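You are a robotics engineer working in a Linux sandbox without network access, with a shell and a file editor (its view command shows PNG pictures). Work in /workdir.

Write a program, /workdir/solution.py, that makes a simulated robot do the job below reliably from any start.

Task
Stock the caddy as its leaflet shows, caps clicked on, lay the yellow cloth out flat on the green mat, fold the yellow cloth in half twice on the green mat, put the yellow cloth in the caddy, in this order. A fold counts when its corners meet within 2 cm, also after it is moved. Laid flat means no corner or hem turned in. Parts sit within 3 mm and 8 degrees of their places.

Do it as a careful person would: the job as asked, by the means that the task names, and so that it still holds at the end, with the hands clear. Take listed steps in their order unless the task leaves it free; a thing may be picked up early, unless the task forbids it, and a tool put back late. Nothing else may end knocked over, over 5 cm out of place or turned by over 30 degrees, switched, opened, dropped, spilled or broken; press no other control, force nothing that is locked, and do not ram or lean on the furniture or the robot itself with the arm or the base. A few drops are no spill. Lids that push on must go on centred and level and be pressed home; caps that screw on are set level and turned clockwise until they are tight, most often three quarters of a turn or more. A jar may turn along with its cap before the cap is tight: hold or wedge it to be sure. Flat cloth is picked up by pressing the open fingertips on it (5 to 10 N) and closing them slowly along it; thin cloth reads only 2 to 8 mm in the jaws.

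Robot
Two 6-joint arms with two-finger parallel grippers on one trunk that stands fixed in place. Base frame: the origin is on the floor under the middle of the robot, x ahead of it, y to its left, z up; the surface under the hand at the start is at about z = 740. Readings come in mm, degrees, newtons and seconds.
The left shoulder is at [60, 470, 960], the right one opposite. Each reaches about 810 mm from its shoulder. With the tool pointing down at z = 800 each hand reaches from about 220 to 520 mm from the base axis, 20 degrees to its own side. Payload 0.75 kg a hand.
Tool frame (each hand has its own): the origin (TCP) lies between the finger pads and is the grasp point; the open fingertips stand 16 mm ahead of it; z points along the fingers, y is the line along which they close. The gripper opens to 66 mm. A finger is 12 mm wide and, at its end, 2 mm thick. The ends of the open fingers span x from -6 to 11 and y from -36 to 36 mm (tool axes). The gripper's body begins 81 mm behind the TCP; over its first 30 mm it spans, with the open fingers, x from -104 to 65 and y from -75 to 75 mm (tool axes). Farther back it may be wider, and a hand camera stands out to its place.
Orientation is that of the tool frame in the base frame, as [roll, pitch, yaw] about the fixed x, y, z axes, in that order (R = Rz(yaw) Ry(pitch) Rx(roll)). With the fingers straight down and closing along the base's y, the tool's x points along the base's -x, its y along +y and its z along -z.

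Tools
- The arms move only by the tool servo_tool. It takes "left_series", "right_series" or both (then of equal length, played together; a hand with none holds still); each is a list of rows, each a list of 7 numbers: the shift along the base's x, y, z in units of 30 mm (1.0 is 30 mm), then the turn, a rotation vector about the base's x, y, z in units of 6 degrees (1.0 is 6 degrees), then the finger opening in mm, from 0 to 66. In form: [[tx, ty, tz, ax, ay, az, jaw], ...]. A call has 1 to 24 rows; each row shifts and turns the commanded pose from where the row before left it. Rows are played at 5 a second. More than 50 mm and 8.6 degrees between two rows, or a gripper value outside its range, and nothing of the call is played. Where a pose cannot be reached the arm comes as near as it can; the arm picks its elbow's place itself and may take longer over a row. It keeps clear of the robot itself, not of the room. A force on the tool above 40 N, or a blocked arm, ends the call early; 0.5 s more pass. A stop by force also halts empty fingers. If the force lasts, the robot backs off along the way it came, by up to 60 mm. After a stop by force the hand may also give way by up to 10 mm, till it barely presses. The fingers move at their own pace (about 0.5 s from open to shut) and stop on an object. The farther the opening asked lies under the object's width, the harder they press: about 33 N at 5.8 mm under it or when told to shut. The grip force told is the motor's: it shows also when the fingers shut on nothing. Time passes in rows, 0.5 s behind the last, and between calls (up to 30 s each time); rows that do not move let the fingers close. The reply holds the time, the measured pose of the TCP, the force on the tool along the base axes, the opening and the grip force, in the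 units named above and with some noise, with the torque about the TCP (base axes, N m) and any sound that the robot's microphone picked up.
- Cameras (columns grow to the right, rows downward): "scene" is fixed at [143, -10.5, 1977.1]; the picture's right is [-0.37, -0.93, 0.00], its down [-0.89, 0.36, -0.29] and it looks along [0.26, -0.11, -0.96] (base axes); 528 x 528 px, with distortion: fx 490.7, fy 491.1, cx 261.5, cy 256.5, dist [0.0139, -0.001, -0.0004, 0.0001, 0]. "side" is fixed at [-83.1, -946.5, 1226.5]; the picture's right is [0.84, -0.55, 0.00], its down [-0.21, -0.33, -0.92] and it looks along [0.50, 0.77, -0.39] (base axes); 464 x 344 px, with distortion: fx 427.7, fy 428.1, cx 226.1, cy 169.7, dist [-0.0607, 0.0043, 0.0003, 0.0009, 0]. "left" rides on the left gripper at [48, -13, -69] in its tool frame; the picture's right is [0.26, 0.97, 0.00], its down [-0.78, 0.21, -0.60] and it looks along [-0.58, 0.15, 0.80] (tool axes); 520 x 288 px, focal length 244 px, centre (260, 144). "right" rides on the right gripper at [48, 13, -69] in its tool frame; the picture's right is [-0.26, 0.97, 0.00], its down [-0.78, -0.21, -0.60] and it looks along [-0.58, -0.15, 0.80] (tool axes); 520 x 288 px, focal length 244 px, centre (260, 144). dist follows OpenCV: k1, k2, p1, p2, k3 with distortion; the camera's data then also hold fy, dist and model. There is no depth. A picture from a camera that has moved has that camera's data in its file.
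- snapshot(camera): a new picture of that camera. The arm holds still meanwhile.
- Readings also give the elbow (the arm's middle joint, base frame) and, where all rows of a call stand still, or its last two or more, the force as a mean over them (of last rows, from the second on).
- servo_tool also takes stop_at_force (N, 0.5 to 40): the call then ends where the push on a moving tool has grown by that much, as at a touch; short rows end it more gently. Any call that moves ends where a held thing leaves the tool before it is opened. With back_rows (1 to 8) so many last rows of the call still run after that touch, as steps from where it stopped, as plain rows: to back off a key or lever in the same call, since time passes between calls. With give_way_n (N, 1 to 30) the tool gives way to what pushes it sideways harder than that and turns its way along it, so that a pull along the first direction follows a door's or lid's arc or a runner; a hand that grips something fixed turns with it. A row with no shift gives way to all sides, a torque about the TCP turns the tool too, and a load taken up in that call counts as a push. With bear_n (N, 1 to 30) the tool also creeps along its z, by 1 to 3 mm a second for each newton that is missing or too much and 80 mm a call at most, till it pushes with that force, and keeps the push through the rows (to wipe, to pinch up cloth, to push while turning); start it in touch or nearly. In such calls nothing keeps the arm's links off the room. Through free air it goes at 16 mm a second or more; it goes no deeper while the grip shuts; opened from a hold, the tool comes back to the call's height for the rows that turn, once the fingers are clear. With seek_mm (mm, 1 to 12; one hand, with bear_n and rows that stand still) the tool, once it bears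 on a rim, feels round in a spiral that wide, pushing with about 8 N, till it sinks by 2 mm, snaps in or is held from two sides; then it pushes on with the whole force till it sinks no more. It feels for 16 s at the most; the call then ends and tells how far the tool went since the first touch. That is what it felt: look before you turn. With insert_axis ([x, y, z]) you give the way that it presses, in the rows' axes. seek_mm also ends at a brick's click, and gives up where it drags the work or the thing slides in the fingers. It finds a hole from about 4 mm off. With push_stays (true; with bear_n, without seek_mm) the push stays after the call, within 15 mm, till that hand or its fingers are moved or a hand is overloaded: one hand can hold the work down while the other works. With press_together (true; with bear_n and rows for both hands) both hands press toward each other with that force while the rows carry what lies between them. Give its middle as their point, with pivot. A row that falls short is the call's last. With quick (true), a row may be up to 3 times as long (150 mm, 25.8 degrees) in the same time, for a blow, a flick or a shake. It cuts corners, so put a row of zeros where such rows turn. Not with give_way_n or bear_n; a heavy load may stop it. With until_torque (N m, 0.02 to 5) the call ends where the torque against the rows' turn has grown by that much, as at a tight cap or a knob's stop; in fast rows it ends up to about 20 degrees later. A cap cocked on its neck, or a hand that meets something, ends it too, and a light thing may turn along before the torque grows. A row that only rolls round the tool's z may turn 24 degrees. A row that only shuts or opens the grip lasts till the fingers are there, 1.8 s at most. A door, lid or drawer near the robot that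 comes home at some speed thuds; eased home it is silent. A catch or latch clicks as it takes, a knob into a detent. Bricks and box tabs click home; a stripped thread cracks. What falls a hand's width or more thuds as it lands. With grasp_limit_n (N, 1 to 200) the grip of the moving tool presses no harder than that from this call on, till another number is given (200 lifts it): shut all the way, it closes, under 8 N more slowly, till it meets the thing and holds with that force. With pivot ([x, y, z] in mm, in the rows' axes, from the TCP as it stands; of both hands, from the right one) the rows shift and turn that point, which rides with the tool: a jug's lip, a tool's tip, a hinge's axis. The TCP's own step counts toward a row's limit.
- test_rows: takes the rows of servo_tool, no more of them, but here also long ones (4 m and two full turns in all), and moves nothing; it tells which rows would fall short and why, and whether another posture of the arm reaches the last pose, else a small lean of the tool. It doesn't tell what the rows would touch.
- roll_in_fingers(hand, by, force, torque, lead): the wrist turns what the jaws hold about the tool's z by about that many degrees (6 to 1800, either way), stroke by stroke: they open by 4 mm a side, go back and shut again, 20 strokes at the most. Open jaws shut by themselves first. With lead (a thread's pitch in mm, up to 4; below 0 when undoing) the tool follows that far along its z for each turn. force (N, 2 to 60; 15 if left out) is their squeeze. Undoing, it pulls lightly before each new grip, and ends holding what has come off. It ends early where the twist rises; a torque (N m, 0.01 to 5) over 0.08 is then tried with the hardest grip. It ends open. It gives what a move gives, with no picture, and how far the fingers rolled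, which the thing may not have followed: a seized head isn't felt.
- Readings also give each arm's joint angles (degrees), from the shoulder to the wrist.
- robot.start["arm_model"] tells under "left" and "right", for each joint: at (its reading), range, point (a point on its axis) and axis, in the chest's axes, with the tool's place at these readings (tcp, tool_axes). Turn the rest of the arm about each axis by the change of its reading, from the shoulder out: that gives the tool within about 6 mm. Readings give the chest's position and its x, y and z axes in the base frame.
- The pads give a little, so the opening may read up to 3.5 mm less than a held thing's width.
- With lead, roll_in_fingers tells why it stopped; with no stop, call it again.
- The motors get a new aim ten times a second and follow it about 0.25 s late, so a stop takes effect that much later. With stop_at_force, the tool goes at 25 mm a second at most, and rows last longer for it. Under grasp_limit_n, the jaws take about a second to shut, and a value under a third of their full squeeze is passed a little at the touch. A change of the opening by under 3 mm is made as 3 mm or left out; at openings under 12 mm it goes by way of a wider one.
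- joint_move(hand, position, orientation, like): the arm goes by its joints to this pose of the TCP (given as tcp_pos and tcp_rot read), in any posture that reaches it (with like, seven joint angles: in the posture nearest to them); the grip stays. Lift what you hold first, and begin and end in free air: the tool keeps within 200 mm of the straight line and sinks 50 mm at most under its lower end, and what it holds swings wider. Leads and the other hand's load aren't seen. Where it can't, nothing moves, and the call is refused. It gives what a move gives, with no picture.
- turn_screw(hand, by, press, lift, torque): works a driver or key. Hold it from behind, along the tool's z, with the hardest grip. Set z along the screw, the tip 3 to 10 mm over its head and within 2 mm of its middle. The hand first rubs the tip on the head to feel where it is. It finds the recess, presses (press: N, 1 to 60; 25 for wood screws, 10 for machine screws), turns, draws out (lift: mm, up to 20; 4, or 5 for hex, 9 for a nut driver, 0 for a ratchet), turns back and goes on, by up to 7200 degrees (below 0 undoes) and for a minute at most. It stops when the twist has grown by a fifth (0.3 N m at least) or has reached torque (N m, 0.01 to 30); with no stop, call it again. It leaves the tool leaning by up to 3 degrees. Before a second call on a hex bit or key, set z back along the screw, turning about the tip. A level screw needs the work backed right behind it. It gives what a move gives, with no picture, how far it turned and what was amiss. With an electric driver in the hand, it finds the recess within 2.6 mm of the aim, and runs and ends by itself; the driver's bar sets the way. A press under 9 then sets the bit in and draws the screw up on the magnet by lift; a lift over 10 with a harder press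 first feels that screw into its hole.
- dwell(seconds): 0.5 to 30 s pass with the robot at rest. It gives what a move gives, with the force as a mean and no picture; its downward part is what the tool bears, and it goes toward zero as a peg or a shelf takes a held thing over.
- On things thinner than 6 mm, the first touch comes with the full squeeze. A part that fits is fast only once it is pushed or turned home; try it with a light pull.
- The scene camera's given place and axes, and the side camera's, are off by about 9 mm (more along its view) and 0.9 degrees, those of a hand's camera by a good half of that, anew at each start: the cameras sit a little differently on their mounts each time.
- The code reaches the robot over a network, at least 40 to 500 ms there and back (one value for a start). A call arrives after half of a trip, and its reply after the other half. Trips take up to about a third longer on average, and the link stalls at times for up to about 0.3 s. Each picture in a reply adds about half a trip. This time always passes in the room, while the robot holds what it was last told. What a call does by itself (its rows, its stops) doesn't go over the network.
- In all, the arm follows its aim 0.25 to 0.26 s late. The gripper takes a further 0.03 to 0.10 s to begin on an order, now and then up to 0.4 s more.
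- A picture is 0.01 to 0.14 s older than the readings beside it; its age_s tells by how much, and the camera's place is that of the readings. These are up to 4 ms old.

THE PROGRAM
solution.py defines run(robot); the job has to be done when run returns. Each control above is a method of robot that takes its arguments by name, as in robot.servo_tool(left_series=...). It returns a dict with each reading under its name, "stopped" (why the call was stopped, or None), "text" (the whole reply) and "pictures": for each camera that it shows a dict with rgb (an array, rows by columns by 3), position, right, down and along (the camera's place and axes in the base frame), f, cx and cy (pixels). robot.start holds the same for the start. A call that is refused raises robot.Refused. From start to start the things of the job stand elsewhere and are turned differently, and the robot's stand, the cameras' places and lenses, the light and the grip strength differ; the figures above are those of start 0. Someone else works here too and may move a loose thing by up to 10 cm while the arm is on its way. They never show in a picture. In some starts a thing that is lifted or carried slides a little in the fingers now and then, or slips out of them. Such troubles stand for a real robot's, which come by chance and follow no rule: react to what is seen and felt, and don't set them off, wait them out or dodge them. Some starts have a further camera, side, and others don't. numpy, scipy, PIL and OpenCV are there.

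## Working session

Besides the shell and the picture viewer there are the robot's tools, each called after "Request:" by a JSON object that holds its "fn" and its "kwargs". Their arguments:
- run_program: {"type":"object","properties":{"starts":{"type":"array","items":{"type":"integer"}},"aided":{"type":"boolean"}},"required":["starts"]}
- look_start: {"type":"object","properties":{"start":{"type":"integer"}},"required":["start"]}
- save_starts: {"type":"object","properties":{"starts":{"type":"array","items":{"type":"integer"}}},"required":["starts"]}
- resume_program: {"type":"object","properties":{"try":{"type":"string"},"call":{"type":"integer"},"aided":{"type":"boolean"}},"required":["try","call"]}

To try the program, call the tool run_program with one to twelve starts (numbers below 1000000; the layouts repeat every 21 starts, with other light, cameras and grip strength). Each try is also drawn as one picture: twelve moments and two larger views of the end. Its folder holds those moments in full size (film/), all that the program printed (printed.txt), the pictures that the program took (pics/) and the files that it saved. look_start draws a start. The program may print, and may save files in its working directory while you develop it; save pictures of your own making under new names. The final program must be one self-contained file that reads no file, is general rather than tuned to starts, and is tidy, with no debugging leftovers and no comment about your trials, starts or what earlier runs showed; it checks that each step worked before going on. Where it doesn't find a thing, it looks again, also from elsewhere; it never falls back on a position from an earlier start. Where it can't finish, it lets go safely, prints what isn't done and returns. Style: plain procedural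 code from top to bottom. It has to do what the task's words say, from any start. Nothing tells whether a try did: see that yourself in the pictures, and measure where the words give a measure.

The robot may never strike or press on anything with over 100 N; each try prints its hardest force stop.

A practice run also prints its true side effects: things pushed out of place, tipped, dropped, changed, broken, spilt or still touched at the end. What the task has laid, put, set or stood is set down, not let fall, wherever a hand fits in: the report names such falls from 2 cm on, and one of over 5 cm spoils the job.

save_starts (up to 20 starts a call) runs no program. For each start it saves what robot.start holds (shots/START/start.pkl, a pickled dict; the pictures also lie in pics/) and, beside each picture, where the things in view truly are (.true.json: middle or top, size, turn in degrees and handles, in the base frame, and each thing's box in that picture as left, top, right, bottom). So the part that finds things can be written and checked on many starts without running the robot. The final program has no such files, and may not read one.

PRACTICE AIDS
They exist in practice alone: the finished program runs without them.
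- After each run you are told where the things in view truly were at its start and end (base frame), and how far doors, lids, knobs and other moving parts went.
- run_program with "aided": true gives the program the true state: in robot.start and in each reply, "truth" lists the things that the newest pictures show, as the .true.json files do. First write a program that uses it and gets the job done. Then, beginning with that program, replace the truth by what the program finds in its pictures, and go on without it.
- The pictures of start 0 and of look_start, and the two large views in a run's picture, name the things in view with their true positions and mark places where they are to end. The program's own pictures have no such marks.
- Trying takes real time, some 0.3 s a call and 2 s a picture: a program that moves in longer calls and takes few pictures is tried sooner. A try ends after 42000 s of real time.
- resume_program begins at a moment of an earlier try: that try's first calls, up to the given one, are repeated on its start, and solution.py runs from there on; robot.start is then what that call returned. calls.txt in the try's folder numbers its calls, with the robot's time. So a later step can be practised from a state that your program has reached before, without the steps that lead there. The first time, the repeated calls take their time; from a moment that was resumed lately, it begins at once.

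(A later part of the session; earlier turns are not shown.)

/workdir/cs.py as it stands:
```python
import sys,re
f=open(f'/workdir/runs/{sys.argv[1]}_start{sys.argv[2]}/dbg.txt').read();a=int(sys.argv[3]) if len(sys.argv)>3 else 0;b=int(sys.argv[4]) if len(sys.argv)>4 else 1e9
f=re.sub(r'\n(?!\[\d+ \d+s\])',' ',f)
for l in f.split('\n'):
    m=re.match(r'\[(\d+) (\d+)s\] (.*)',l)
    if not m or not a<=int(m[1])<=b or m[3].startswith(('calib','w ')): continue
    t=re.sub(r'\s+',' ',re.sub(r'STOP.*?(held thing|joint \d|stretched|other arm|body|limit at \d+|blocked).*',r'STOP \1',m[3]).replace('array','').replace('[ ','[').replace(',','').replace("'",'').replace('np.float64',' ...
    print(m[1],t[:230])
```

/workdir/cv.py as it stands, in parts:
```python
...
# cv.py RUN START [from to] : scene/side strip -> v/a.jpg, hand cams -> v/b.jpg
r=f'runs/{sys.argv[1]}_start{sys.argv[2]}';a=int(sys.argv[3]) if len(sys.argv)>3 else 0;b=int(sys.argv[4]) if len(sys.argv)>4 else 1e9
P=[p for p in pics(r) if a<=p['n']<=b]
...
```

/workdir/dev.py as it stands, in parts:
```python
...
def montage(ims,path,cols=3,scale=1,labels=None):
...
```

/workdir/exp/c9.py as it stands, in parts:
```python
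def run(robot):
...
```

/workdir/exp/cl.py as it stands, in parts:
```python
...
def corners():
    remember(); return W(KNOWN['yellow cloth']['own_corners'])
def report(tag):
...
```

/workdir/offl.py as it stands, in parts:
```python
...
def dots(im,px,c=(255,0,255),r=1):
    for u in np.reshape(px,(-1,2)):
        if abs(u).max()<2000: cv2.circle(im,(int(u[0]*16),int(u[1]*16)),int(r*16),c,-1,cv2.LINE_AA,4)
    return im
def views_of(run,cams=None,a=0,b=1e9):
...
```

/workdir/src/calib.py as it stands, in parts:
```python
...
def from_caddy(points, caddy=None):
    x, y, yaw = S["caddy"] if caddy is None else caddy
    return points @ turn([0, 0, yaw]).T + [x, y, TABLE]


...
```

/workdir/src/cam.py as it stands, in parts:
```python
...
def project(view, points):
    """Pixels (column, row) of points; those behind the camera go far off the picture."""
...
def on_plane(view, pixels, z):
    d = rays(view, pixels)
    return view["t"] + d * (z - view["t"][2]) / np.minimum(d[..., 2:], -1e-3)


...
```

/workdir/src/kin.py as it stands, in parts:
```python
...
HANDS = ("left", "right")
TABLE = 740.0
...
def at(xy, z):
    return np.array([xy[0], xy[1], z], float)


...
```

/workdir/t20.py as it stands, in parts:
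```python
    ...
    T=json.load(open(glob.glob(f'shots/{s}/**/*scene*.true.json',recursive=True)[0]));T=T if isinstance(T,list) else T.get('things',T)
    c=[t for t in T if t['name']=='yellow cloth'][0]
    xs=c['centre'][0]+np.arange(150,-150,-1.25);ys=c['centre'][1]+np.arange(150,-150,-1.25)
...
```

```bash
cd /workdir && python3 cs.py 021 2 | cut -c1-200; echo; python3 cs.py 021 13 | cut -c1-200
```

```text
18 scene [0.7 0. -0. 4.9 -1.9 -0.5|203 202 202] 254.39999999999998 [497.4 -209.4 -0.2]
23 see 0 [[500 44 741|478 -33 747|643 -58 741|554 65 741]] 0.24 798.0 [66.0 66.0]
23 area 0.24 flaw 13.5 [210. 126. 175. 94.]
23 hem 182 233
23 grips 24 [(left ([491. -23.]) -50)]
26 lost 0
32 pinch [(left ([11.1 4.2 1. ]) 6.8)]
42 see 1 [[394 160 741|422 384 779|509 250 743|506 155 767]] 0.36 785.0 [66.0 66.0]
42 area 0.36 flaw 24.3 [155. 166. 176. 231.]
42 hem 188 194
42 grips 13 [(left ([526. 273.]) -22)]
45 lost 0
51 pinch [(left ([-1.2 -0.9 -0.8]) 2.8)]
61 see 2 [[408 30 741|441 190 746|409 384 773|533 170 741]] 0.44 773.0 [65.7 66.0]
61 area 0.46 flaw 77.0 [131. 334. 151. 358.]
61 hem 94 308
61 grips 94 [(left ([413. 381.]) -97) (right ([377. 94.]) 83)]
64 lost 0
70 pinch [(left ([4.5 -0.5 -0.7]) 4.0) (right ([5.7 -2.2 -1.4]) 2.8)]
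80 see 3 [[292 -136 749|427 104 766|240 250 749|421 47 743]] 0.5 766.0 [66.0 65.7]
80 area 0.52 flaw 80.0 [152. 232. 237. 386.]
80 hem 85 292
80 grips 85 [(left ([423. 110.]) -120) (right ([288. -115.]) 60)]
83 lost 0
89 pinch [(left ([-2.4 -1.3 -0.1]) 5.0) (right ([-9. 3.9 -1.1]) 3.7)]
99 see 4 [[599 -70 741|596 194 761|330 227 741|337 -62 755]] 0.93 764.0 [66.0 66.0]
99 area 0.98 flaw 14.2 [270. 288. 292. 297.]
105 slid [(left ([3. -0. 0.5])) (right ([3.6 -2.9 -0.6]))]
111 see 5 [[578 -65 741|552 205 760|279 226 742|291 -67 752]] 0.98 760.0 [66.0 65.7]
111 area 1.04 flaw 11.8 [297. 290. 294. 300.]
111 hem 30 294
111 grips 30 [(left ([294. 214.]) -88) (right ([302. -56.]) 92)]
114 lost 0
119 STOP held thing
120 pinch [(left ([1.9 0.9 0.3]) 2.2) (right ([-1.3 0.3 -0.6]) 1.6)]
130 see 6 [[520 -94 741|523 191 755|244 211 730|229 -78 737]] 0.98 755.0 [66.0 66.0]
130 area 0.98 flaw 10.6 [268. 296. 281. 297.]
136 slid [(left ([-4.7 -13.2 -0.6])) (right ([-11.8 15.4 -0.6]))]
142 see 7 [[563 -97 742|572 190 753|288 219 741|268 -73 746]] 1.0 753.0 [66.0 66.0]
142 area 1.06 flaw 7.5 [296. 297. 298. 298.]
145 lost 0
151 pinch [(left ([0.1 -3.1 -0.6]) 2.2) (right ([-2.4 2.2 -1.3]) 3.7)]
153 fold1 0 True
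163 FOLD1 [[467 -77 743|456 210 758|458 222 745|461 -72 741]] 0.5 758.0 [66.0 66.0]
163 area 0.53 flaw 8.6 [147. 299. 148. 299.|[321.0 -79.0|468.0 -77.0|468.0 222.0|320.0 221.0]]
166 lost 0
172 pinch [(left ([4.4 -0.3 0.7]) 3.1)]
174 fold2 True
184 FOLD2 [[435 -47 741|444 -47 767|421 133 755|408 -62 741]] 0.21 795.0 [65.7 66.0]
184 area 0.21 flaw 26.3 [123. 145. 115. 187.|[307.0 -23.0|409.0 -91.0|489.0 30.0|423.0 124.0]]
184 transfer c
185 scoop strain 10.012045667874332
186 STOP None [(right hand out of reach approached as far as the arm can "row 12 (row 12: the arm cant take that pose from this posture; short by 19.0 mm and 6.0 degrees)")]
187 STOP None [(right hand out of reach approached as far as the arm can "row 1 (row 1: the arm cant take that pose from this posture; short by 18.0 mm and 5.0 degrees)")]
188 STOP None [(right hand out of reach approached as far as the arm can "row 1 (row 1: the arm cant take that pose from this posture; short by 16.0 mm and 4.0 degrees)")]
189 scooped False [13.3 2.6 100.2]
193 width 0.0
199 hang [[435 -47 741|444 -47 767|421 133 755|408 -62 741]] 0.21 795.0 [65.7 0.0]
202 laid [[435 -47 741|444 -47 767|421 133 755|408 -62 741]] 0.21 795.0 [65.7 0.0]
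210 END [[435 -47 741|444 -47 767|421 133 755|408 -62 741]] 0.21 795.0 [65.7 66.0]

18 scene [-0.4 -0.6 0.7 1.6 1.4 -8.8|223 219 128] 251.10000000000002 [495.1 -261.4 -0.4]
23 see 0 [[398 59 741|337 4 748|504 -82 741|485 72 741]] 0.3 794.0 [66.1 65.8]
23 area 0.3 flaw 57.7 [151. 188. 150. 219.]
23 hem 165 188
23 grips 15 [(left ([356. 15.]) -59)]
26 lost 0
32 pinch [(left ([7.7 1.5 1.1]) 7.0)]
42 see 1 [[452 86 742|420 345 770|377 168 742|491 15 741]] 0.46 776.0 [66.1 65.8]
42 area 0.5 flaw 67.3 [177. 232. 215. 315.]
42 hem 64 304
42 grips 64 [(left ([419. 358.]) -118) (right ([359. 92.]) 77)]
45 lost 0
51 pinch [(left ([3.9 -4.3 0.5]) 3.5) (right ([4.2 -3.1 -3.8]) 3.1)]
61 see 2 [[329 -103 742|262 152 760|471 101 741|378 -161 771]] 0.69 771.0 [66.1 65.8]
61 area 0.67 flaw 12.8 [143. 296. 234. 310.]
61 hem 149 294
61 grips 7 [(left ([456. 89.]) -42)]
64 lost 0
70 pinch [(left ([-2.5 -6.5 -1.3]) 3.1)]
80 see 3 [[465 106 746|484 151 749|444 363 746|494 102 741]] 0.37 771.0 [65.5 65.8]
80 area 0.38 flaw 33.8 [147. 296. 223. 165.]
80 hem 120 242
80 grips 13 [(left ([420. 65.]) -50)]
83 lost 0
89 pinch [(left ([4.9 5.6 -0.7]) 2.4)]
99 see 4 [[452 346 741|349 124 741|457 57 747|452 174 762]] 0.35 778.0 [66.1 65.8]
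99 area 0.36 flaw 29.0 [166. 316. 73. 235.]
99 hem 66 296
99 grips 66 [(left ([413. 363.]) -119) (right ([348. 113.]) 91)]
102 lost 0
107 STOP held thing
108 pinch [(left ([4.8 -1.2 0.3]) 3.5) (right ([6.1 -1.1 -2.4]) 3.8)]
118 see 5 [[320 158 741|243 -107 741|467 -107 748|430 183 744]] 0.71 773.0 [66.1 65.8]
118 area 0.71 flaw 21.7 [225. 286. 196. 285.]
118 hem 48 287
118 grips 48 [(left ([420. 164.]) -83) (right ([452. -95.]) 97)]
121 lost 0
126 STOP held thing
127 pinch [(left ([-4.8 -6.5 -0.6]) 6.6) (right ([1.7 3.3 -1.8]) 2.4)]
137 see 6 [[325 188 741|315 -103 759|593 -123 742|590 167 742]] 0.95 768.0 [65.8 66.1]
137 area 0.99 flaw 17.0 [300. 274. 286. 297.]
143 slid [(left ([0.2 1.8 -0.4])) (right ([1.8 -1.7 -2.3]))]
149 see 7 [[278 186 741|266 -109 754|553 -128 741|570 163 748]] 1.0 754.0 [66.1 65.8]
149 area 1.05 flaw 7.8 [299. 295. 293. 299.]
152 lost 0
158 pinch [(left ([0.7 -2.6 -0.8]) 2.8) (right ([-2. -2.8 -2.1]) 3.1)]
160 fold1 0 True
170 FOLD1 [[453 171 744|448 -117 741|457 -123 742|458 166 750]] 0.5 756.0 [65.8 65.8]
170 area 0.52 flaw 6.3 [143. 296. 147. 300.|[318.0 -128.0|461.0 -125.0|463.0 171.0|316.0 172.0]]
173 lost 0
178 STOP held thing
179 pinch [(left ([0. 0.1 -0.5]) 2.8)]
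181 fold2 True
191 FOLD2 [[444 -120 743|434 -111 742|413 -58 741|440 -120 747]] 0.22 784.0 [65.8 65.8]
191 area 0.24 flaw 9.9 [143. 147. 153. 121.|[313.0 -89.0|450.0 -127.0|468.0 19.0|316.0 32.0]]
191 transfer b
192 scoop strain 5.988258643117035
198 scooped True [10.9 3.9 -2.2]
202 width 3.1
208 hang [[533 -328 782|533 -323 786|499 -288 798|539 -329 795]] 0.1 940.0 [65.8 3.1]
211 laid [[512 -351 751|505 -343 749|493 -292 745|509 -348 756]] 0.22 807.0 [65.8 3.1]
219 END [[513 -351 751|505 -343 748|494 -292 745|509 -348 756]] 0.23 787.0 [65.8 66.1]
```

```bash
cd /workdir && cat > cq.py <<'EOF'
import sys,re,subprocess
for st in sys.argv[2:]:
    out=subprocess.run(['python3','cs.py',sys.argv[1],st],capture_output=True,text=True).stdout.split('\n')
    print('== start',st); line=''
    for l in out:
        m=re.match(r'(\d+) (see \d+|gave up|FOLD\d|END|hang|laid) (\[\[.*\]\]) ([\d.]+) ([\d.]+)',l)
        if m:
            if line: print(line)
            z=[int(c.split()[2])-740 for c in m[3].strip('[]').split('|')]
            line=f'{m[1]} {m[2]} {m[4]} top{float(m[5])-740:.0f} '+(str(z) if m[2].startswith(('see','gave')) else m[3])
        elif ' area ' in l: line+=' fl'+l.split()[4]
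        elif ' hem ' in l: line+=' hem '+'/'.join(l.split()[2:4])
        elif ' pinch ' in l: line+=' '+' '.join(a[0].upper()+b for a,b in re.findall(r'(left|right) \(\[.*?\]\) ([\d.]+)',l))
        elif ' slid ' in l: line+=' slid'
        elif 'STOP' in l and 'held thing' not in l: line+=' STOP'
        elif 'stretched' in l: line+=' str'+l.split()[-1]
        elif ' lost ' in l and l.split()[-1]!='0': line+=' lost'+l.split()[-1]
        elif ' width ' in l or 'transfer' in l or 'fold' in l: line+=' '+' '.join(l.split()[1:])
    print(line)
EOF
python3 cq.py 021 1 3 5 6 9 11
```

```text
== start 1
30 see 0 0.27 top56 [1, 9, 1, 1] fl21.9 hem 174/246 L4.2
49 see 1 0.52 top32 [3, 20, 3, 1] fl74.8 hem 35/295 L8.4 R2.4
68 see 2 0.75 top18 [3, 11, 3, 1] fl3.9 hem 60/234 STOP STOP L50.0 R50.0
82 see 3 0.75 top18 [3, 11, 3, 1] fl3.8 hem 94/295 L3.5 R2.4
101 see 4 0.79 top16 [3, 10, 2, 1] fl5.3 hem 16/296 L2.4 R2.8
120 see 5 0.98 top14 [1, 1, 2, 1] fl14.3 slid
132 see 6 1.0 top6 [1, 1, 1, 2] fl11.6 hem 48/298 L2.4 R2.4
151 see 7 0.99 top5 [-7, -5, 1, 1] fl6.8 slid
163 see 8 1.0 top12 [1, 1, 1, 1] fl9.2 hem 26/294 L3.8 R3.1
182 see 9 0.99 top25 [1, 1, 1, 9] fl14.0 slid
194 see 10 1.0 top10 [1, 1, 1, 10] fl12.9 hem 55/299 L3.5 R2.4
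213 see 11 0.95 top15 [-14, 6, 1, 10] fl6.1 slid
225 see 12 0.99 top14 [1, 1, 1, 10] fl14.8 hem 24/292 L2.4 R4.5
244 see 13 0.95 top16 [1, 1, 2, 8] fl9.2 slid
256 gave up 1.0 top11 [1, 1, 1, 11] fl8.5 L3.5 R2.8 fold1 30 True
277 FOLD1 0.52 top16 [[447 -123 743|438 168 755|452 166 752|441 -121 753]] fl6.6 L7.3 fold2 True
298 FOLD2 0.23 top59 [[321 -51 741|434 82 748|436 -67 746|436 -56 741]] fl63.3 transfer b width 0.0 STOP STOP
315 hang 0.23 top59 [[321 -51 741|434 82 748|437 -68 746|436 -56 741]] STOP
318 laid 0.23 top59 [[321 -51 741|434 82 748|437 -68 746|436 -56 741]] STOP STOP
327 END 0.23 top59 [[321 -51 741|434 82 748|437 -68 746|436 -56 741]]
== start 3
23 see 0 0.27 top56 [1, 14, 1, 15] fl19.8 hem 233/245 L2.0
42 see 1 0.46 top29 [1, 24, 1, 1] fl132.8 hem 55/169 L5.6 R2.4 str177
64 see 2 0.7 top23 [1, 14, 1, 1] fl16.4 hem 178/204 L2.4
83 see 3 0.49 top37 [1, 29, 1, 23] fl33.9 hem 86/281 L2.6 R2.4
102 see 4 0.72 top23 [1, 14, 1, 22] fl8.4 hem 134/275 L5.4
121 see 5 0.4 top25 [9, 1, 1, 22] fl76.0 hem 70/301 L6.8 R3.6
140 see 6 0.69 top23 [-14, 1, 12, 23] fl11.5 hem 74/298 L2.6 R23.5
159 see 7 0.3 top46 [1, 1, 46, 18] fl47.4 hem 256/259 L3.1
178 see 8 0.39 top45 [2, 1, 5, 1] fl49.9 hem 131/203 L3.6
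197 see 9 0.3 top62 [24, 8, 1, 31] fl30.3 hem 121/283 L4.4
216 see 10 0.28 top55 [51, 28, 4, 7] fl46.1 hem 239/254 L0.0
233 see 11 0.28 top55 [51, 28, 4, 7] fl45.9
== start 5
31 see 0 0.28 top61 [1, 7, 1, 8] fl15.5 hem 109/249 L7.3 R4.5 str343
61 see 1 0.41 top38 [4, 5, 20, 3] fl84.0 hem 70/308 L4.8 R5.3
80 see 2 0.41 top36 [-67, 5, 18, 3] fl13.8 hem 181/261 L7.0
99 see 3 0.5 top30 [1, 1, 12, 21] fl94.0 hem 102/276 L2.2 R2.8 str288
123 see 4 0.63 top39 [1, -51, 3, 39] fl37.6 hem 105/304 L3.9 R2.0
146 see 5 0.6 top30 [1, -67, 2, 30] fl37.8 hem 35/290 L2.2 R22.1
165 see 6 0.88 top28 [12, 2, 1, 1] fl160.3 hem 29/293 L2.2 R5.6
184 see 7 0.98 top9 [-8, -10, 1, 5] fl5.9 L2.2 R2.5 fold1 0 True
205 FOLD1 0.51 top15 [[477 -138 746|463 146 751|475 146 742|463 -150 744]] fl11.8 L8.1 fold2 True
226 FOLD2 0.26 top47 [[443 -131 741|490 94 741|466 -85 768|454 -96 742]] fl60.3 transfer b width 2.2
243 hang 0.14 top194 [[535 -245 745|536 -216 748|549 -336 796|535 -298 761]]
246 laid 0.25 top63 [[534 -246 745|526 -196 760|488 -371 745|518 -309 745]]
254 END 0.28 top62 [[533 -246 745|526 -197 760|488 -371 745|517 -309 745]]
== start 6
23 see 0 0.29 top53 [1, 14, 1, 2] fl21.4 hem 123/242 L8.5
42 see 1 0.38 top35 [1, 19, 1, 1] fl65.2 hem 135/224 L6.0
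61 see 2 0.41 top41 [1, 1, 8, 28] fl53.6 hem 64/281 L3.0 R0.0
78 see 3 0.41 top41 [1, 1, 10, 27] fl47.3 hem 90/273 L9.0 R2.5 str264
101 see 4 0.47 top30 [-14, 21, 8, 18] fl153.8 hem 78/271 STOP L49.8 R50.0 STOP STOP
116 see 5 0.46 top51 [-13, 19, 2, 10] fl154.7 hem 133/266 L7.5
135 see 6 0.47 top36 [1, 22, 1, 30] fl63.0 hem 94/263 L2.8 R5.8 str239
156 see 7 0.43 top30 [1, 1, -19, -22] fl112.5 hem 87/302 L5.5 R3.5
175 see 8 0.46 top39 [1, 8, 14, 1] fl41.5 hem 71/252 L2.0 R2.5 str224
196 see 9 0.86 top32 [11, 1, -15, 1] fl18.3 slid
208 see 10 0.96 top20 [9, 1, 13, 1] fl18.0 hem 28/280 L2.5 R2.8 str251
229 see 11 0.95 top25 [7, 25, 12, 4] fl18.6 slid
241 see 12 0.97 top24 [6, 24, 7, 1] fl14.3 hem 68/278 L8.5 R3.0 str261
262 see 13 0.95 top22 [6, 22, -18, 7] fl17.2 slid
274 gave up 0.99 top15 [3, 10, 11, 1] fl15.5 L4.0 R3.2 fold1 30 True
295 FOLD1 0.49 top20 [[461 171 753|451 -114 747|430 -113 747|442 147 749]] fl8.4 L6.2 fold2 True
316 FOLD2 0.24 top57 [[442 -94 759|440 -72 742|387 -22 741|451 82 753]] fl93.3 transfer c width 2.2 STOP STOP
334 hang 0.21 top99 [[434 -96 803|441 -71 741|387 -23 741|455 80 754]] STOP
337 laid 0.22 top100 [[436 -98 804|441 -71 741|387 -23 742|457 79 754]] STOP
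346 END 0.26 top56 [[433 -97 749|442 -70 741|387 -22 741|454 78 755]]
== start 9
30 see 0 0.28 top58 [1, 5, 1, 3] fl43.6 hem 223/258 L2.8
49 see 1 0.31 top44 [1, 14, 1, 1] fl45.9 hem 213/302 L3.1
68 see 2 0.33 top36 [3, 1, 36, 6] fl43.4 hem 124/260 L1.8
87 see 3 0.54 top30 [4, 12, 4, 2] fl93.0 hem 63/287 L7.3 R4.5
107 see 4 0.52 top40 [1, 8, 10, -32] fl22.3 hem 104/291 L2.4 R3.1
126 see 5 0.47 top38 [2, 5, 9, 2] fl87.5 hem 138/286 L2.4
145 see 6 0.32 top38 [8, 17, 29, 4] fl39.7 hem 33/275 L4.2 R3.1 str366
173 see 7 0.47 top48 [48, 5, 7, 16] fl158.4 hem 108/282 L4.2 R2.8
192 see 8 0.46 top41 [7, 22, 2, 4] fl31.3 hem 203/230 L1.8
211 see 9 0.28 top36 [14, 14, 13, 14] fl22.8 hem 217/223 L1.8
230 see 10 0.44 top34 [31, 4, 12, 6] fl84.0 hem 78/297 L2.8 R0.0
247 see 11 0.43 top23 [22, 7, 12, 6] fl77.4 hem 131/267 L2.1
266 see 12 0.52 top28 [8, 1, 5, 8] fl111.6 hem 25/286 L3.1 R2.8
285 see 13 0.88 top36 [1, 1, 7, -29] fl41.7 slid
297 gave up 0.92 top36 [1, 3, 1, 1] fl61.9 L2.4 R2.4 fold1 30 True
318 FOLD1 0.47 top50 [[467 -123 747|469 167 749|461 170 749|463 -122 741]] fl23.4 L3.8 fold2 True
339 FOLD2 0.3 top46 [[452 -89 741|456 -99 750|510 102 741|430 -110 742]] fl67.6 transfer b width 8.4
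356 hang 0.12 top194 [[541 -305 783|542 -311 790|551 -229 745|470 -288 780]]
359 laid 0.24 top64 [[507 -301 759|523 -324 745|541 -230 752|449 -305 745]]
367 END 0.28 top46 [[508 -303 757|521 -328 745|541 -229 752|448 -305 745]]
== start 11
23 see 0 0.26 top62 [1, 1, 1, 8] fl44.9 hem 234/245 L6.5
42 see 1 0.34 top39 [5, 1, 3, 1] fl27.1 hem 192/222 L6.5
61 see 2 0.37 top43 [1, 32, 8, 5] fl48.5 hem 168/241 L5.8
80 see 3 0.41 top31 [3, 1, 13, 1] fl57.1 hem 162/185 L6.5
99 see 4 0.42 top32 [20, 6, 12, 1] fl45.4 hem 183/166 L0.0
116 see 5 0.43 top29 [20, 3, 12, 1] fl38.7 hem 209/175 L4.1
135 see 6 0.45 top31 [10, 1, 13, 1] fl24.9 hem 235/223 L2.2
154 see 7 0.51 top29 [2, 1, 23, 2] fl58.9 hem 165/290 L6.2
173 see 8 0.55 top33 [12, 8, 1, 15] fl84.3 hem 215/253 L2.4
192 see 9 0.32 top34 [12, 14, 5, 1] fl32.1 hem 167/303 L2.4
211 see 10 0.38 top55 [3, 1, 1, 11] fl58.0 hem 183/274 L4.8
230 see 11 0.36 top31 [2, 17, 9, 16] fl35.3 hem 193/294 L8.6
249 see 12 0.44 top33 [11, 18, 1, 5] fl31.0 hem 201/300 L1.9
268 see 13 0.45 top39 [14, 24, 14, 14] fl29.7 hem 192/182 L1.9
287 gave up 0.28 top58 [12, 29, 13, 24] fl52.3
```

```bash
cd /workdir && cat dev.py offl.py | head -80
```

```text
import pickle,glob,numpy as np,cv2
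np.set_printoptions(precision=2,suppress=True,linewidth=200)
def rundir(n):
    return glob.glob('/workdir/runs/%03d_*'%int(n))[0] if str(n).isdigit() else n
def load(n):
    out=[]
    with open(rundir(n)+'/log.pkl','rb') as f:
        while True:
            try: out.append(pickle.load(f))
            except Exception: break
    return out
def pics(n,cam=None):
    out=[];last=None
    for i,name,kw,rep in load(n):
        if 'time' in rep: last=rep
        for c,p in (rep.get('pictures') or {}).items():
            if cam is None or c in cam:
                p=dict(p);p['n']=i;p['cam']=c;p['read']=last;p['truth']=rep.get('truth');out.append(p)
    return out
def montage(ims,path,cols=3,scale=1,labels=None):
    o=[]
    h=max(i.shape[0] for i in ims);w=max(i.shape[1] for i in ims)
    for k,im in enumerate(ims):
        if im.ndim==2: im=np.dstack([im]*3)
        b=np.zeros((h,w,3),np.uint8);b[:im.shape[0],:im.shape[1]]=im
        b=cv2.resize(b,None,fx=scale,fy=scale,interpolation=cv2.INTER_CUBIC if scale>1 else cv2.INTER_AREA)
        b=np.ascontiguousarray(b[:,:,::-1])
        if labels: cv2.putText(b,str(labels[k]),(4,18),0,0.6,(255,0,255),2)
        o.append(b)
    while len(o)%cols:o.append(np.zeros_like(o[0]))
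    cv2.imwrite(path,np.vstack([np.hstack(o[i:i+cols]) for i in range(0,len(o),cols)]),[cv2.IMWRITE_JPEG_QUALITY,92])
def up(p):
    return np.ascontiguousarray(p['rgb'][::-1,::-1]) if p['cam'] in('left','right') else p['rgb'].copy()
def tr(p,name):
    for t in (p.get('truth') or []):
        if name in t['name']: return t
# offline helpers: load the source modules without a robot
from dev import *
import os
def dbg(*a):
    if not QUIET: print(*a)
QUIET=False
for m in ('kin','cam','motion','calib','survey','parts','stock','cloth','fold'):
    if os.path.exists(f'/workdir/src/{m}.py'): exec(open(f'/workdir/src/{m}.py').read())
class FakeRobot:
    Refused=RuntimeError
    def __init__(s,start): s.start=start
    def snapshot(s,camera): return {'pictures':{camera:s.pic}}
def view_of(p):
    S['reading']=p['read'];S['robot'].pic=p
    v=look(p['cam']);v['n']=p['n'];v['truth']=p.get('truth');return v
def fresh(run):
    L=load(run);begin(FakeRobot(L[0][3]));return L
def dots(im,px,c=(255,0,255),r=1):
    for u in np.reshape(px,(-1,2)):
        if abs(u).max()<2000: cv2.circle(im,(int(u[0]*16),int(u[1]*16)),int(r*16),c,-1,cv2.LINE_AA,4)
    return im
def views_of(run,cams=None,a=0,b=1e9):
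    L=fresh(run);st=[]
    with open(run+'/state.pkl','rb') as f:
        while True:
            try: st.append(pickle.load(f))
            except EOFError: break
    rb=S['robot'];S.update(st[-1][1][0]);S['robot']=rb
    return [view_of(p) for p in pics(run,cams) if a<=p['n']<=b and p['read'] is not None],st[-1][1][1]
```

```bash
cd /workdir && cat > ov.py <<'EOF'
# ov.py RUN START [from to] [cam] : top-down orthophotos from one camera, with true corners -> v/a.jpg
from offl import *
import sys
r=f'runs/{sys.argv[1]}_start{sys.argv[2]}';a=int(sys.argv[3]) if len(sys.argv)>3 else 0;b=int(sys.argv[4]) if len(sys.argv)>4 else 1e9
cam=sys.argv[5] if len(sys.argv)>5 else 'left'
V,K=views_of(r,[cam],a,b);ims=[];lab=[]
for v in V:
    if cam!='scene' and v['t'][2]<1060: continue
    c=[t for t in v['truth'] or [] if t['name']=='yellow cloth']
    if not c: continue
    cs=from_caddy(np.array(c[0]['own_corners'])-at(K['c0'],TABLE));m=from_caddy(np.array(c[0]['centre'])-at(K['c0'],TABLE))
    s=np.arange(-230,230,1.5);X,Y=np.meshgrid(m[0]-s,m[1]-s,indexing='ij')
    P=np.dstack([X,Y,np.full_like(X,748)]);im=cv2.remap(v['rgb'],project(v,P).astype(np.float32),None,cv2.INTER_CUBIC)
    g=im.astype(np.float32);L=g[...,0];y=(g[...,0]>g[...,2]*1.5)&(g[...,0]>g[...,1])
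    if y.sum()>100:
        lo,hi=np.percentile(L[y],(1,99.5));g[y]=(np.clip((L[y]-lo)/(hi-lo+1e-3),0,1)[:,None]*0.75+0.25)*[255,225,90]
    im=np.ascontiguousarray(g.astype(np.uint8))
    for i,q in enumerate(cs):
        e=on_plane(v,project(v,q),748);u=((m[1]-e[1]+230)/1.5,(m[0]-e[0]+230)/1.5);dots(im,u,(255,0,0),2);cv2.putText(im,str(i),(int(u[0])+3,int(u[1])-3),0,0.45,(0,0,255),1)
    ims.append(im);lab.append(v['n'])
montage(ims,'v/a.jpg',cols=5,labels=lab)
EOF
python3 ov.py 021 11 20 290
```

```text
(no output)
```

View /workdir/v/a.jpg

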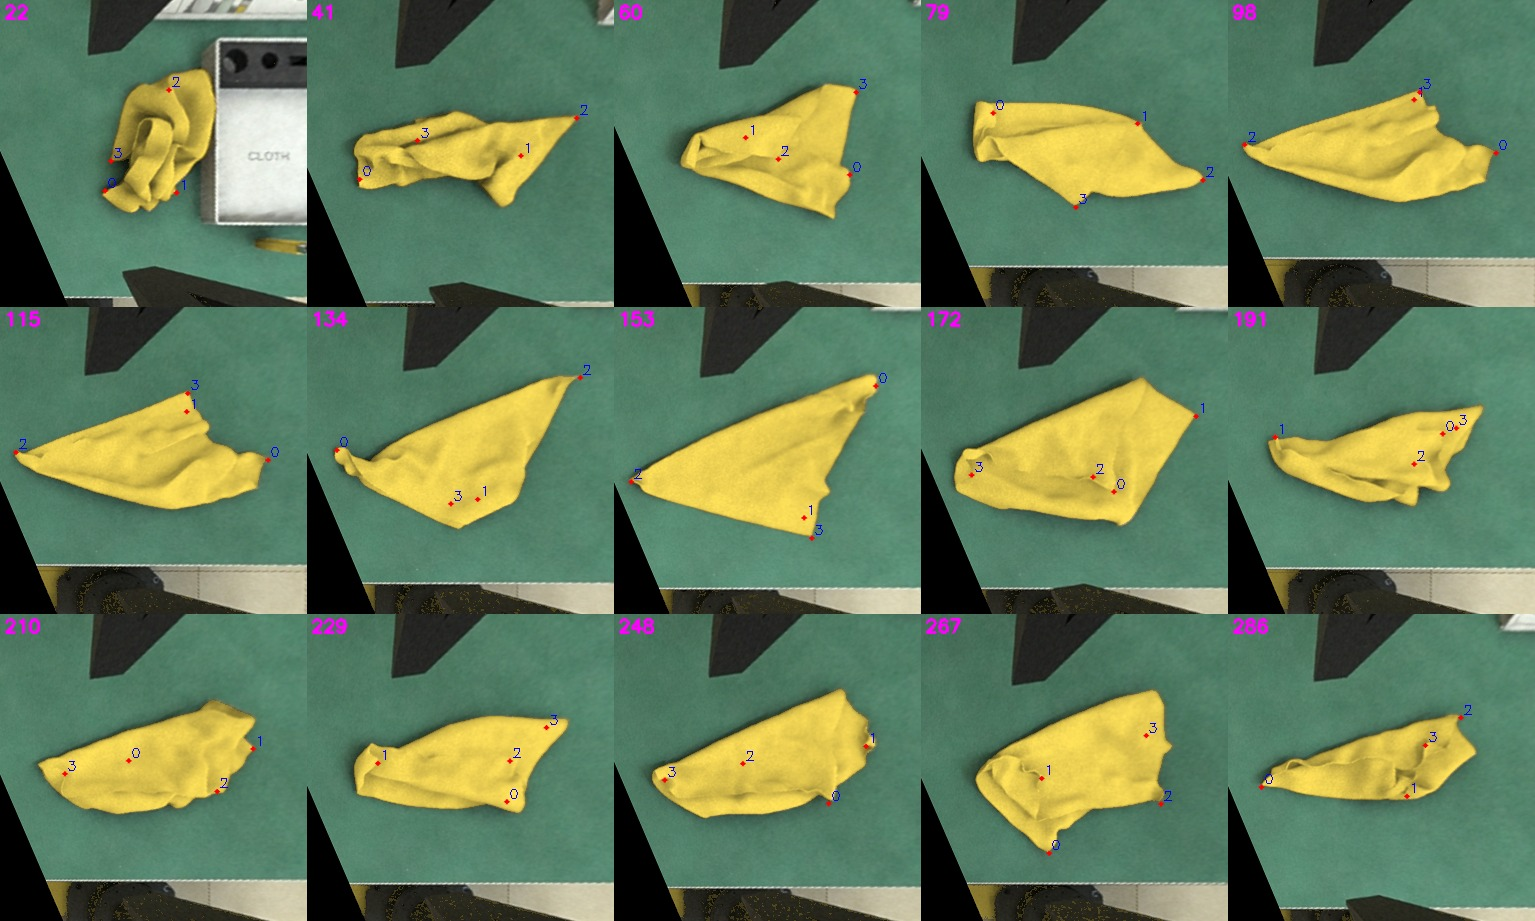

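```bash
cd /workdir && python3 ov.py 021 9 20 300 && cp v/a.jpg v/c.jpg && python3 ov.py 021 6 20 300
```

```text
(no output)
```

View /workdir/v/c.jpg

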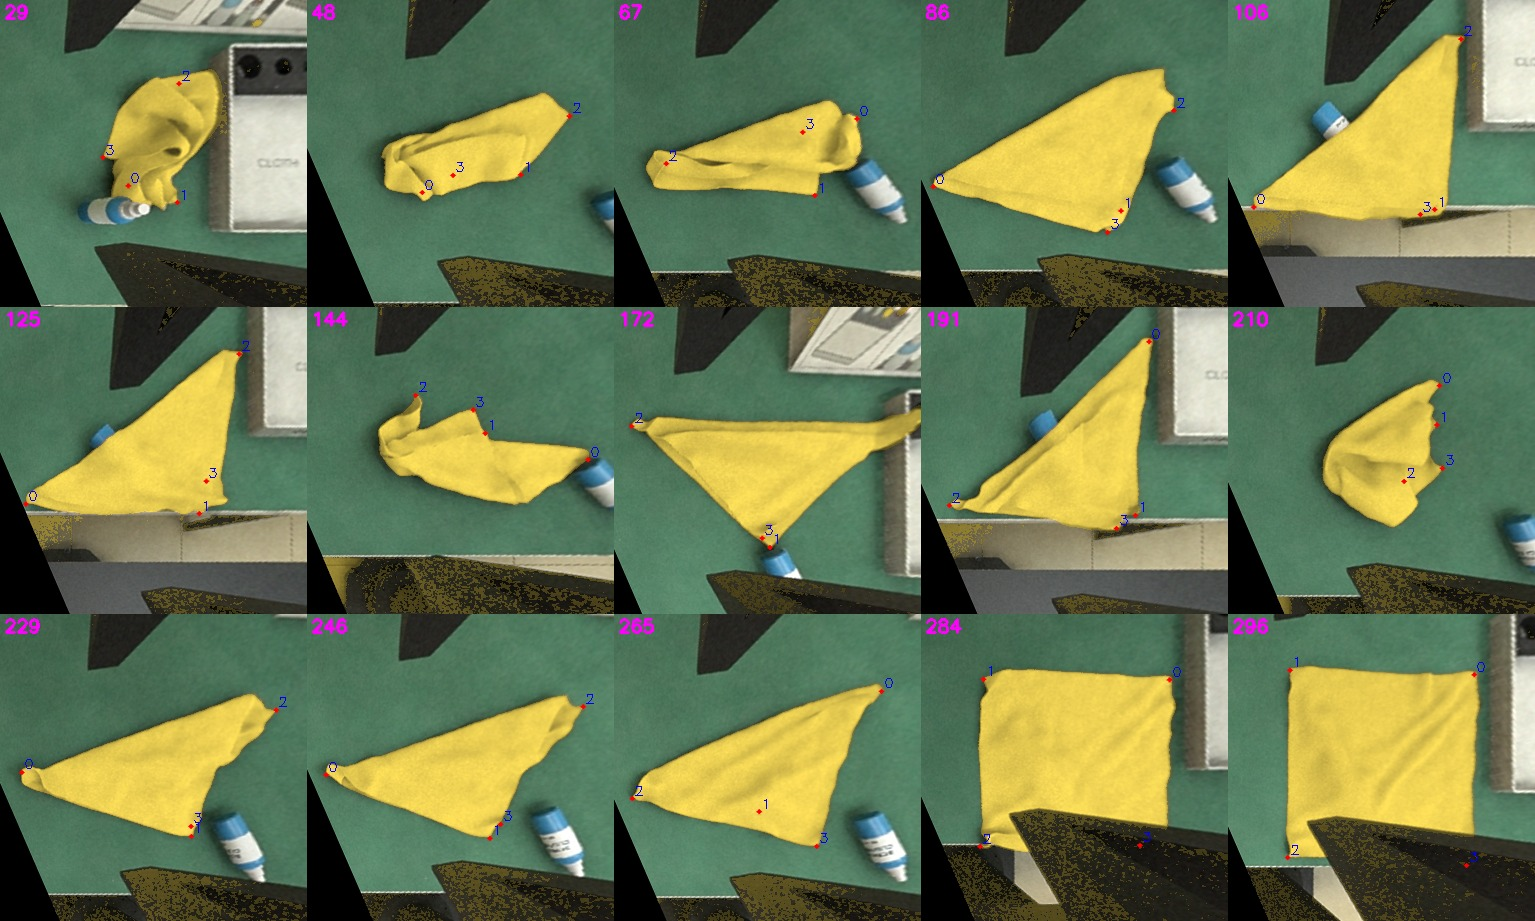

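View /workdir/v/a.jpg

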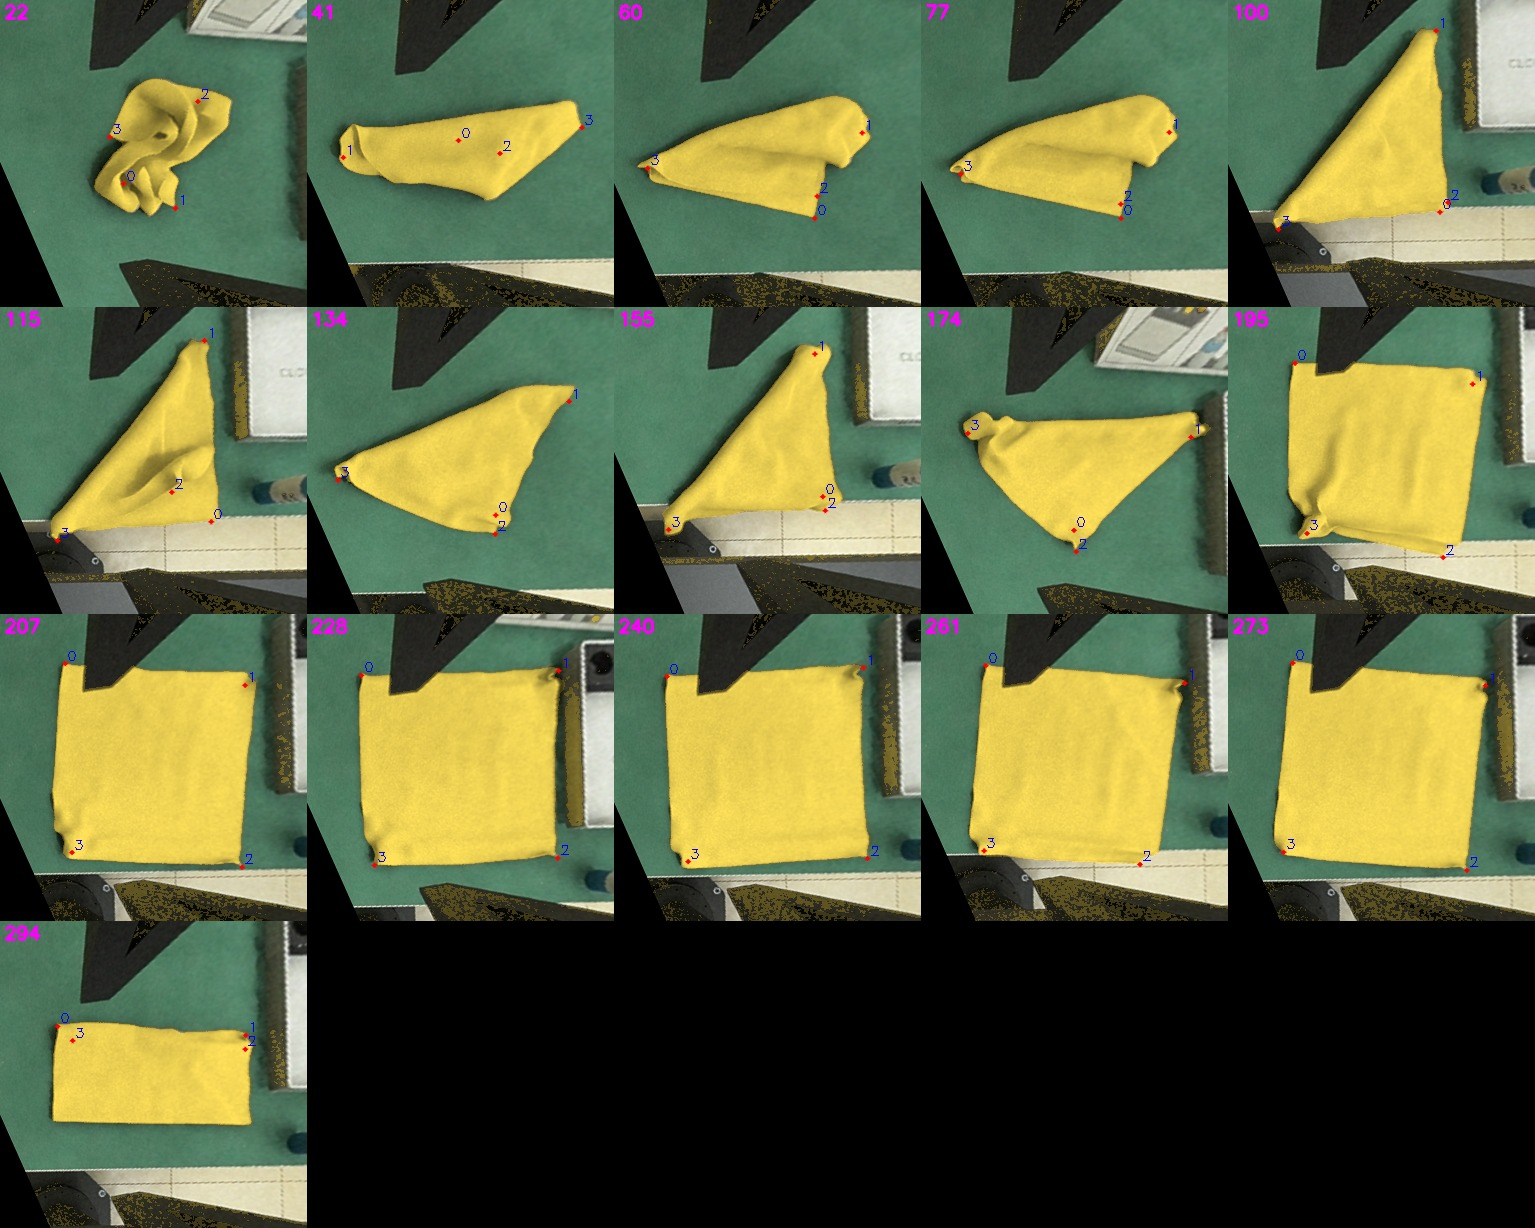

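```bash
cd /workdir
cat > kz.py <<'EOF'
# kz.py RUN START:corner:from:to ... : close-ups of a true corner in hand cams
from offl import *
import sys
ims=[];lab=[]
for spec in sys.argv[2:]:
    st,ci,a,b=map(int,spec.split(':'))
    V,K=views_of(f'runs/{sys.argv[1]}_start{st}',['left','right'],a,b)
    for v in V:
        c=[t for t in v['truth'] or [] if t['name']=='yellow cloth']
        if not c: continue
        q=from_caddy(np.array(c[0]['own_corners'][ci])-at(K['c0'],TABLE));d=np.linalg.norm(q-v['t']);u=project(v,q)
        if d>260 or not(10<u[0]<510 and 10<u[1]<278): continue
        h=55*244/d;M=np.array([[-120/h,0,120+u[0]*120/h],[0,-120/h,120+u[1]*120/h]]);im=cv2.warpAffine(v['rgb'],M,(240,240),flags=cv2.INTER_CUBIC)
        dots(im,(120,120),(255,0,0),2);ims.append(im);lab.append(f"{st}/{ci} n{v['n']} z{q[2]-740:.0f}")
montage(ims,'v/a.jpg',cols=6,labels=lab)
EOF
python3 kz.py 021 1:3:130:260 1:1:45:150 2:1:60:150 6:3:60:280 6:1:90:280 13:1:40:160 3:3:60:160
```

```text
(no output)
```

View /workdir/v/a.jpg

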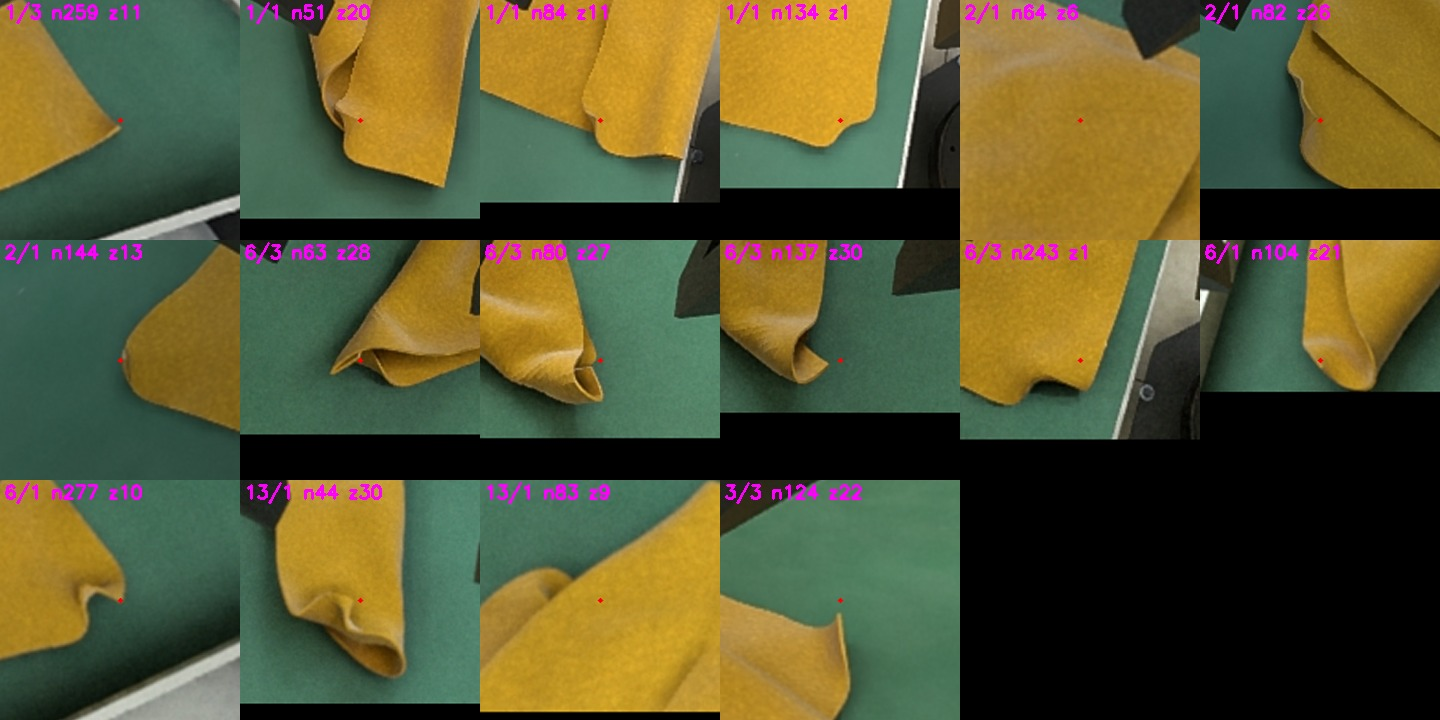

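```bash
cd /workdir && cat > fz.py <<'EOF'
# fz.py RUN START:from:to ... : zoomed views (all cams) centred on the true cloth, with true corners
from offl import *
import sys,os
ims=[];lab=[];cams=os.environ.get('CAMS','left,right,side').split(',');half=float(os.environ.get('HALF',150))
for spec in sys.argv[2:]:
    st,a,b=map(int,spec.split(':'))
    V,K=views_of(f'runs/{sys.argv[1]}_start{st}',cams,a,b)
    for v in V:
        c=[t for t in v['truth'] or [] if t['name']=='yellow cloth']
        if not c: continue
        Wd=lambda p:from_caddy(np.array(p)-at(K['c0'],TABLE))
        q=Wd(c[0]['centre']);d=(q-v['t'])@v['R'][:,2];u=project(v,q);s=-1 if v['name'] in HANDS else 1
        h=half*v['f'][0]/max(d,170);k=s*125/h;M=np.array([[k,0,125-u[0]*k],[0,k,125-u[1]*k]]);im=cv2.warpAffine(v['rgb'],M,(250,250),flags=cv2.INTER_CUBIC)
        if v['name']!='side':
            for i,p in enumerate(Wd(c[0]['own_corners'])):
                e=M@[*project(v,p),1];dots(im,e,(255,0,0),2)
                if abs(e).max()<999: cv2.putText(im,str(i),(int(e[0])+3,int(e[1])-3),0,0.45,(0,0,255),1)
        ims.append(im);lab.append(f"{st} n{v['n']} {v['name'][0]}")
montage(ims,'v/a.jpg',cols=6,labels=lab)
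EOF
python3 fz.py 021 1:274:299 5:203:227 13:168:192 2:161:185 6:293:317
```

```text
(no output)
```

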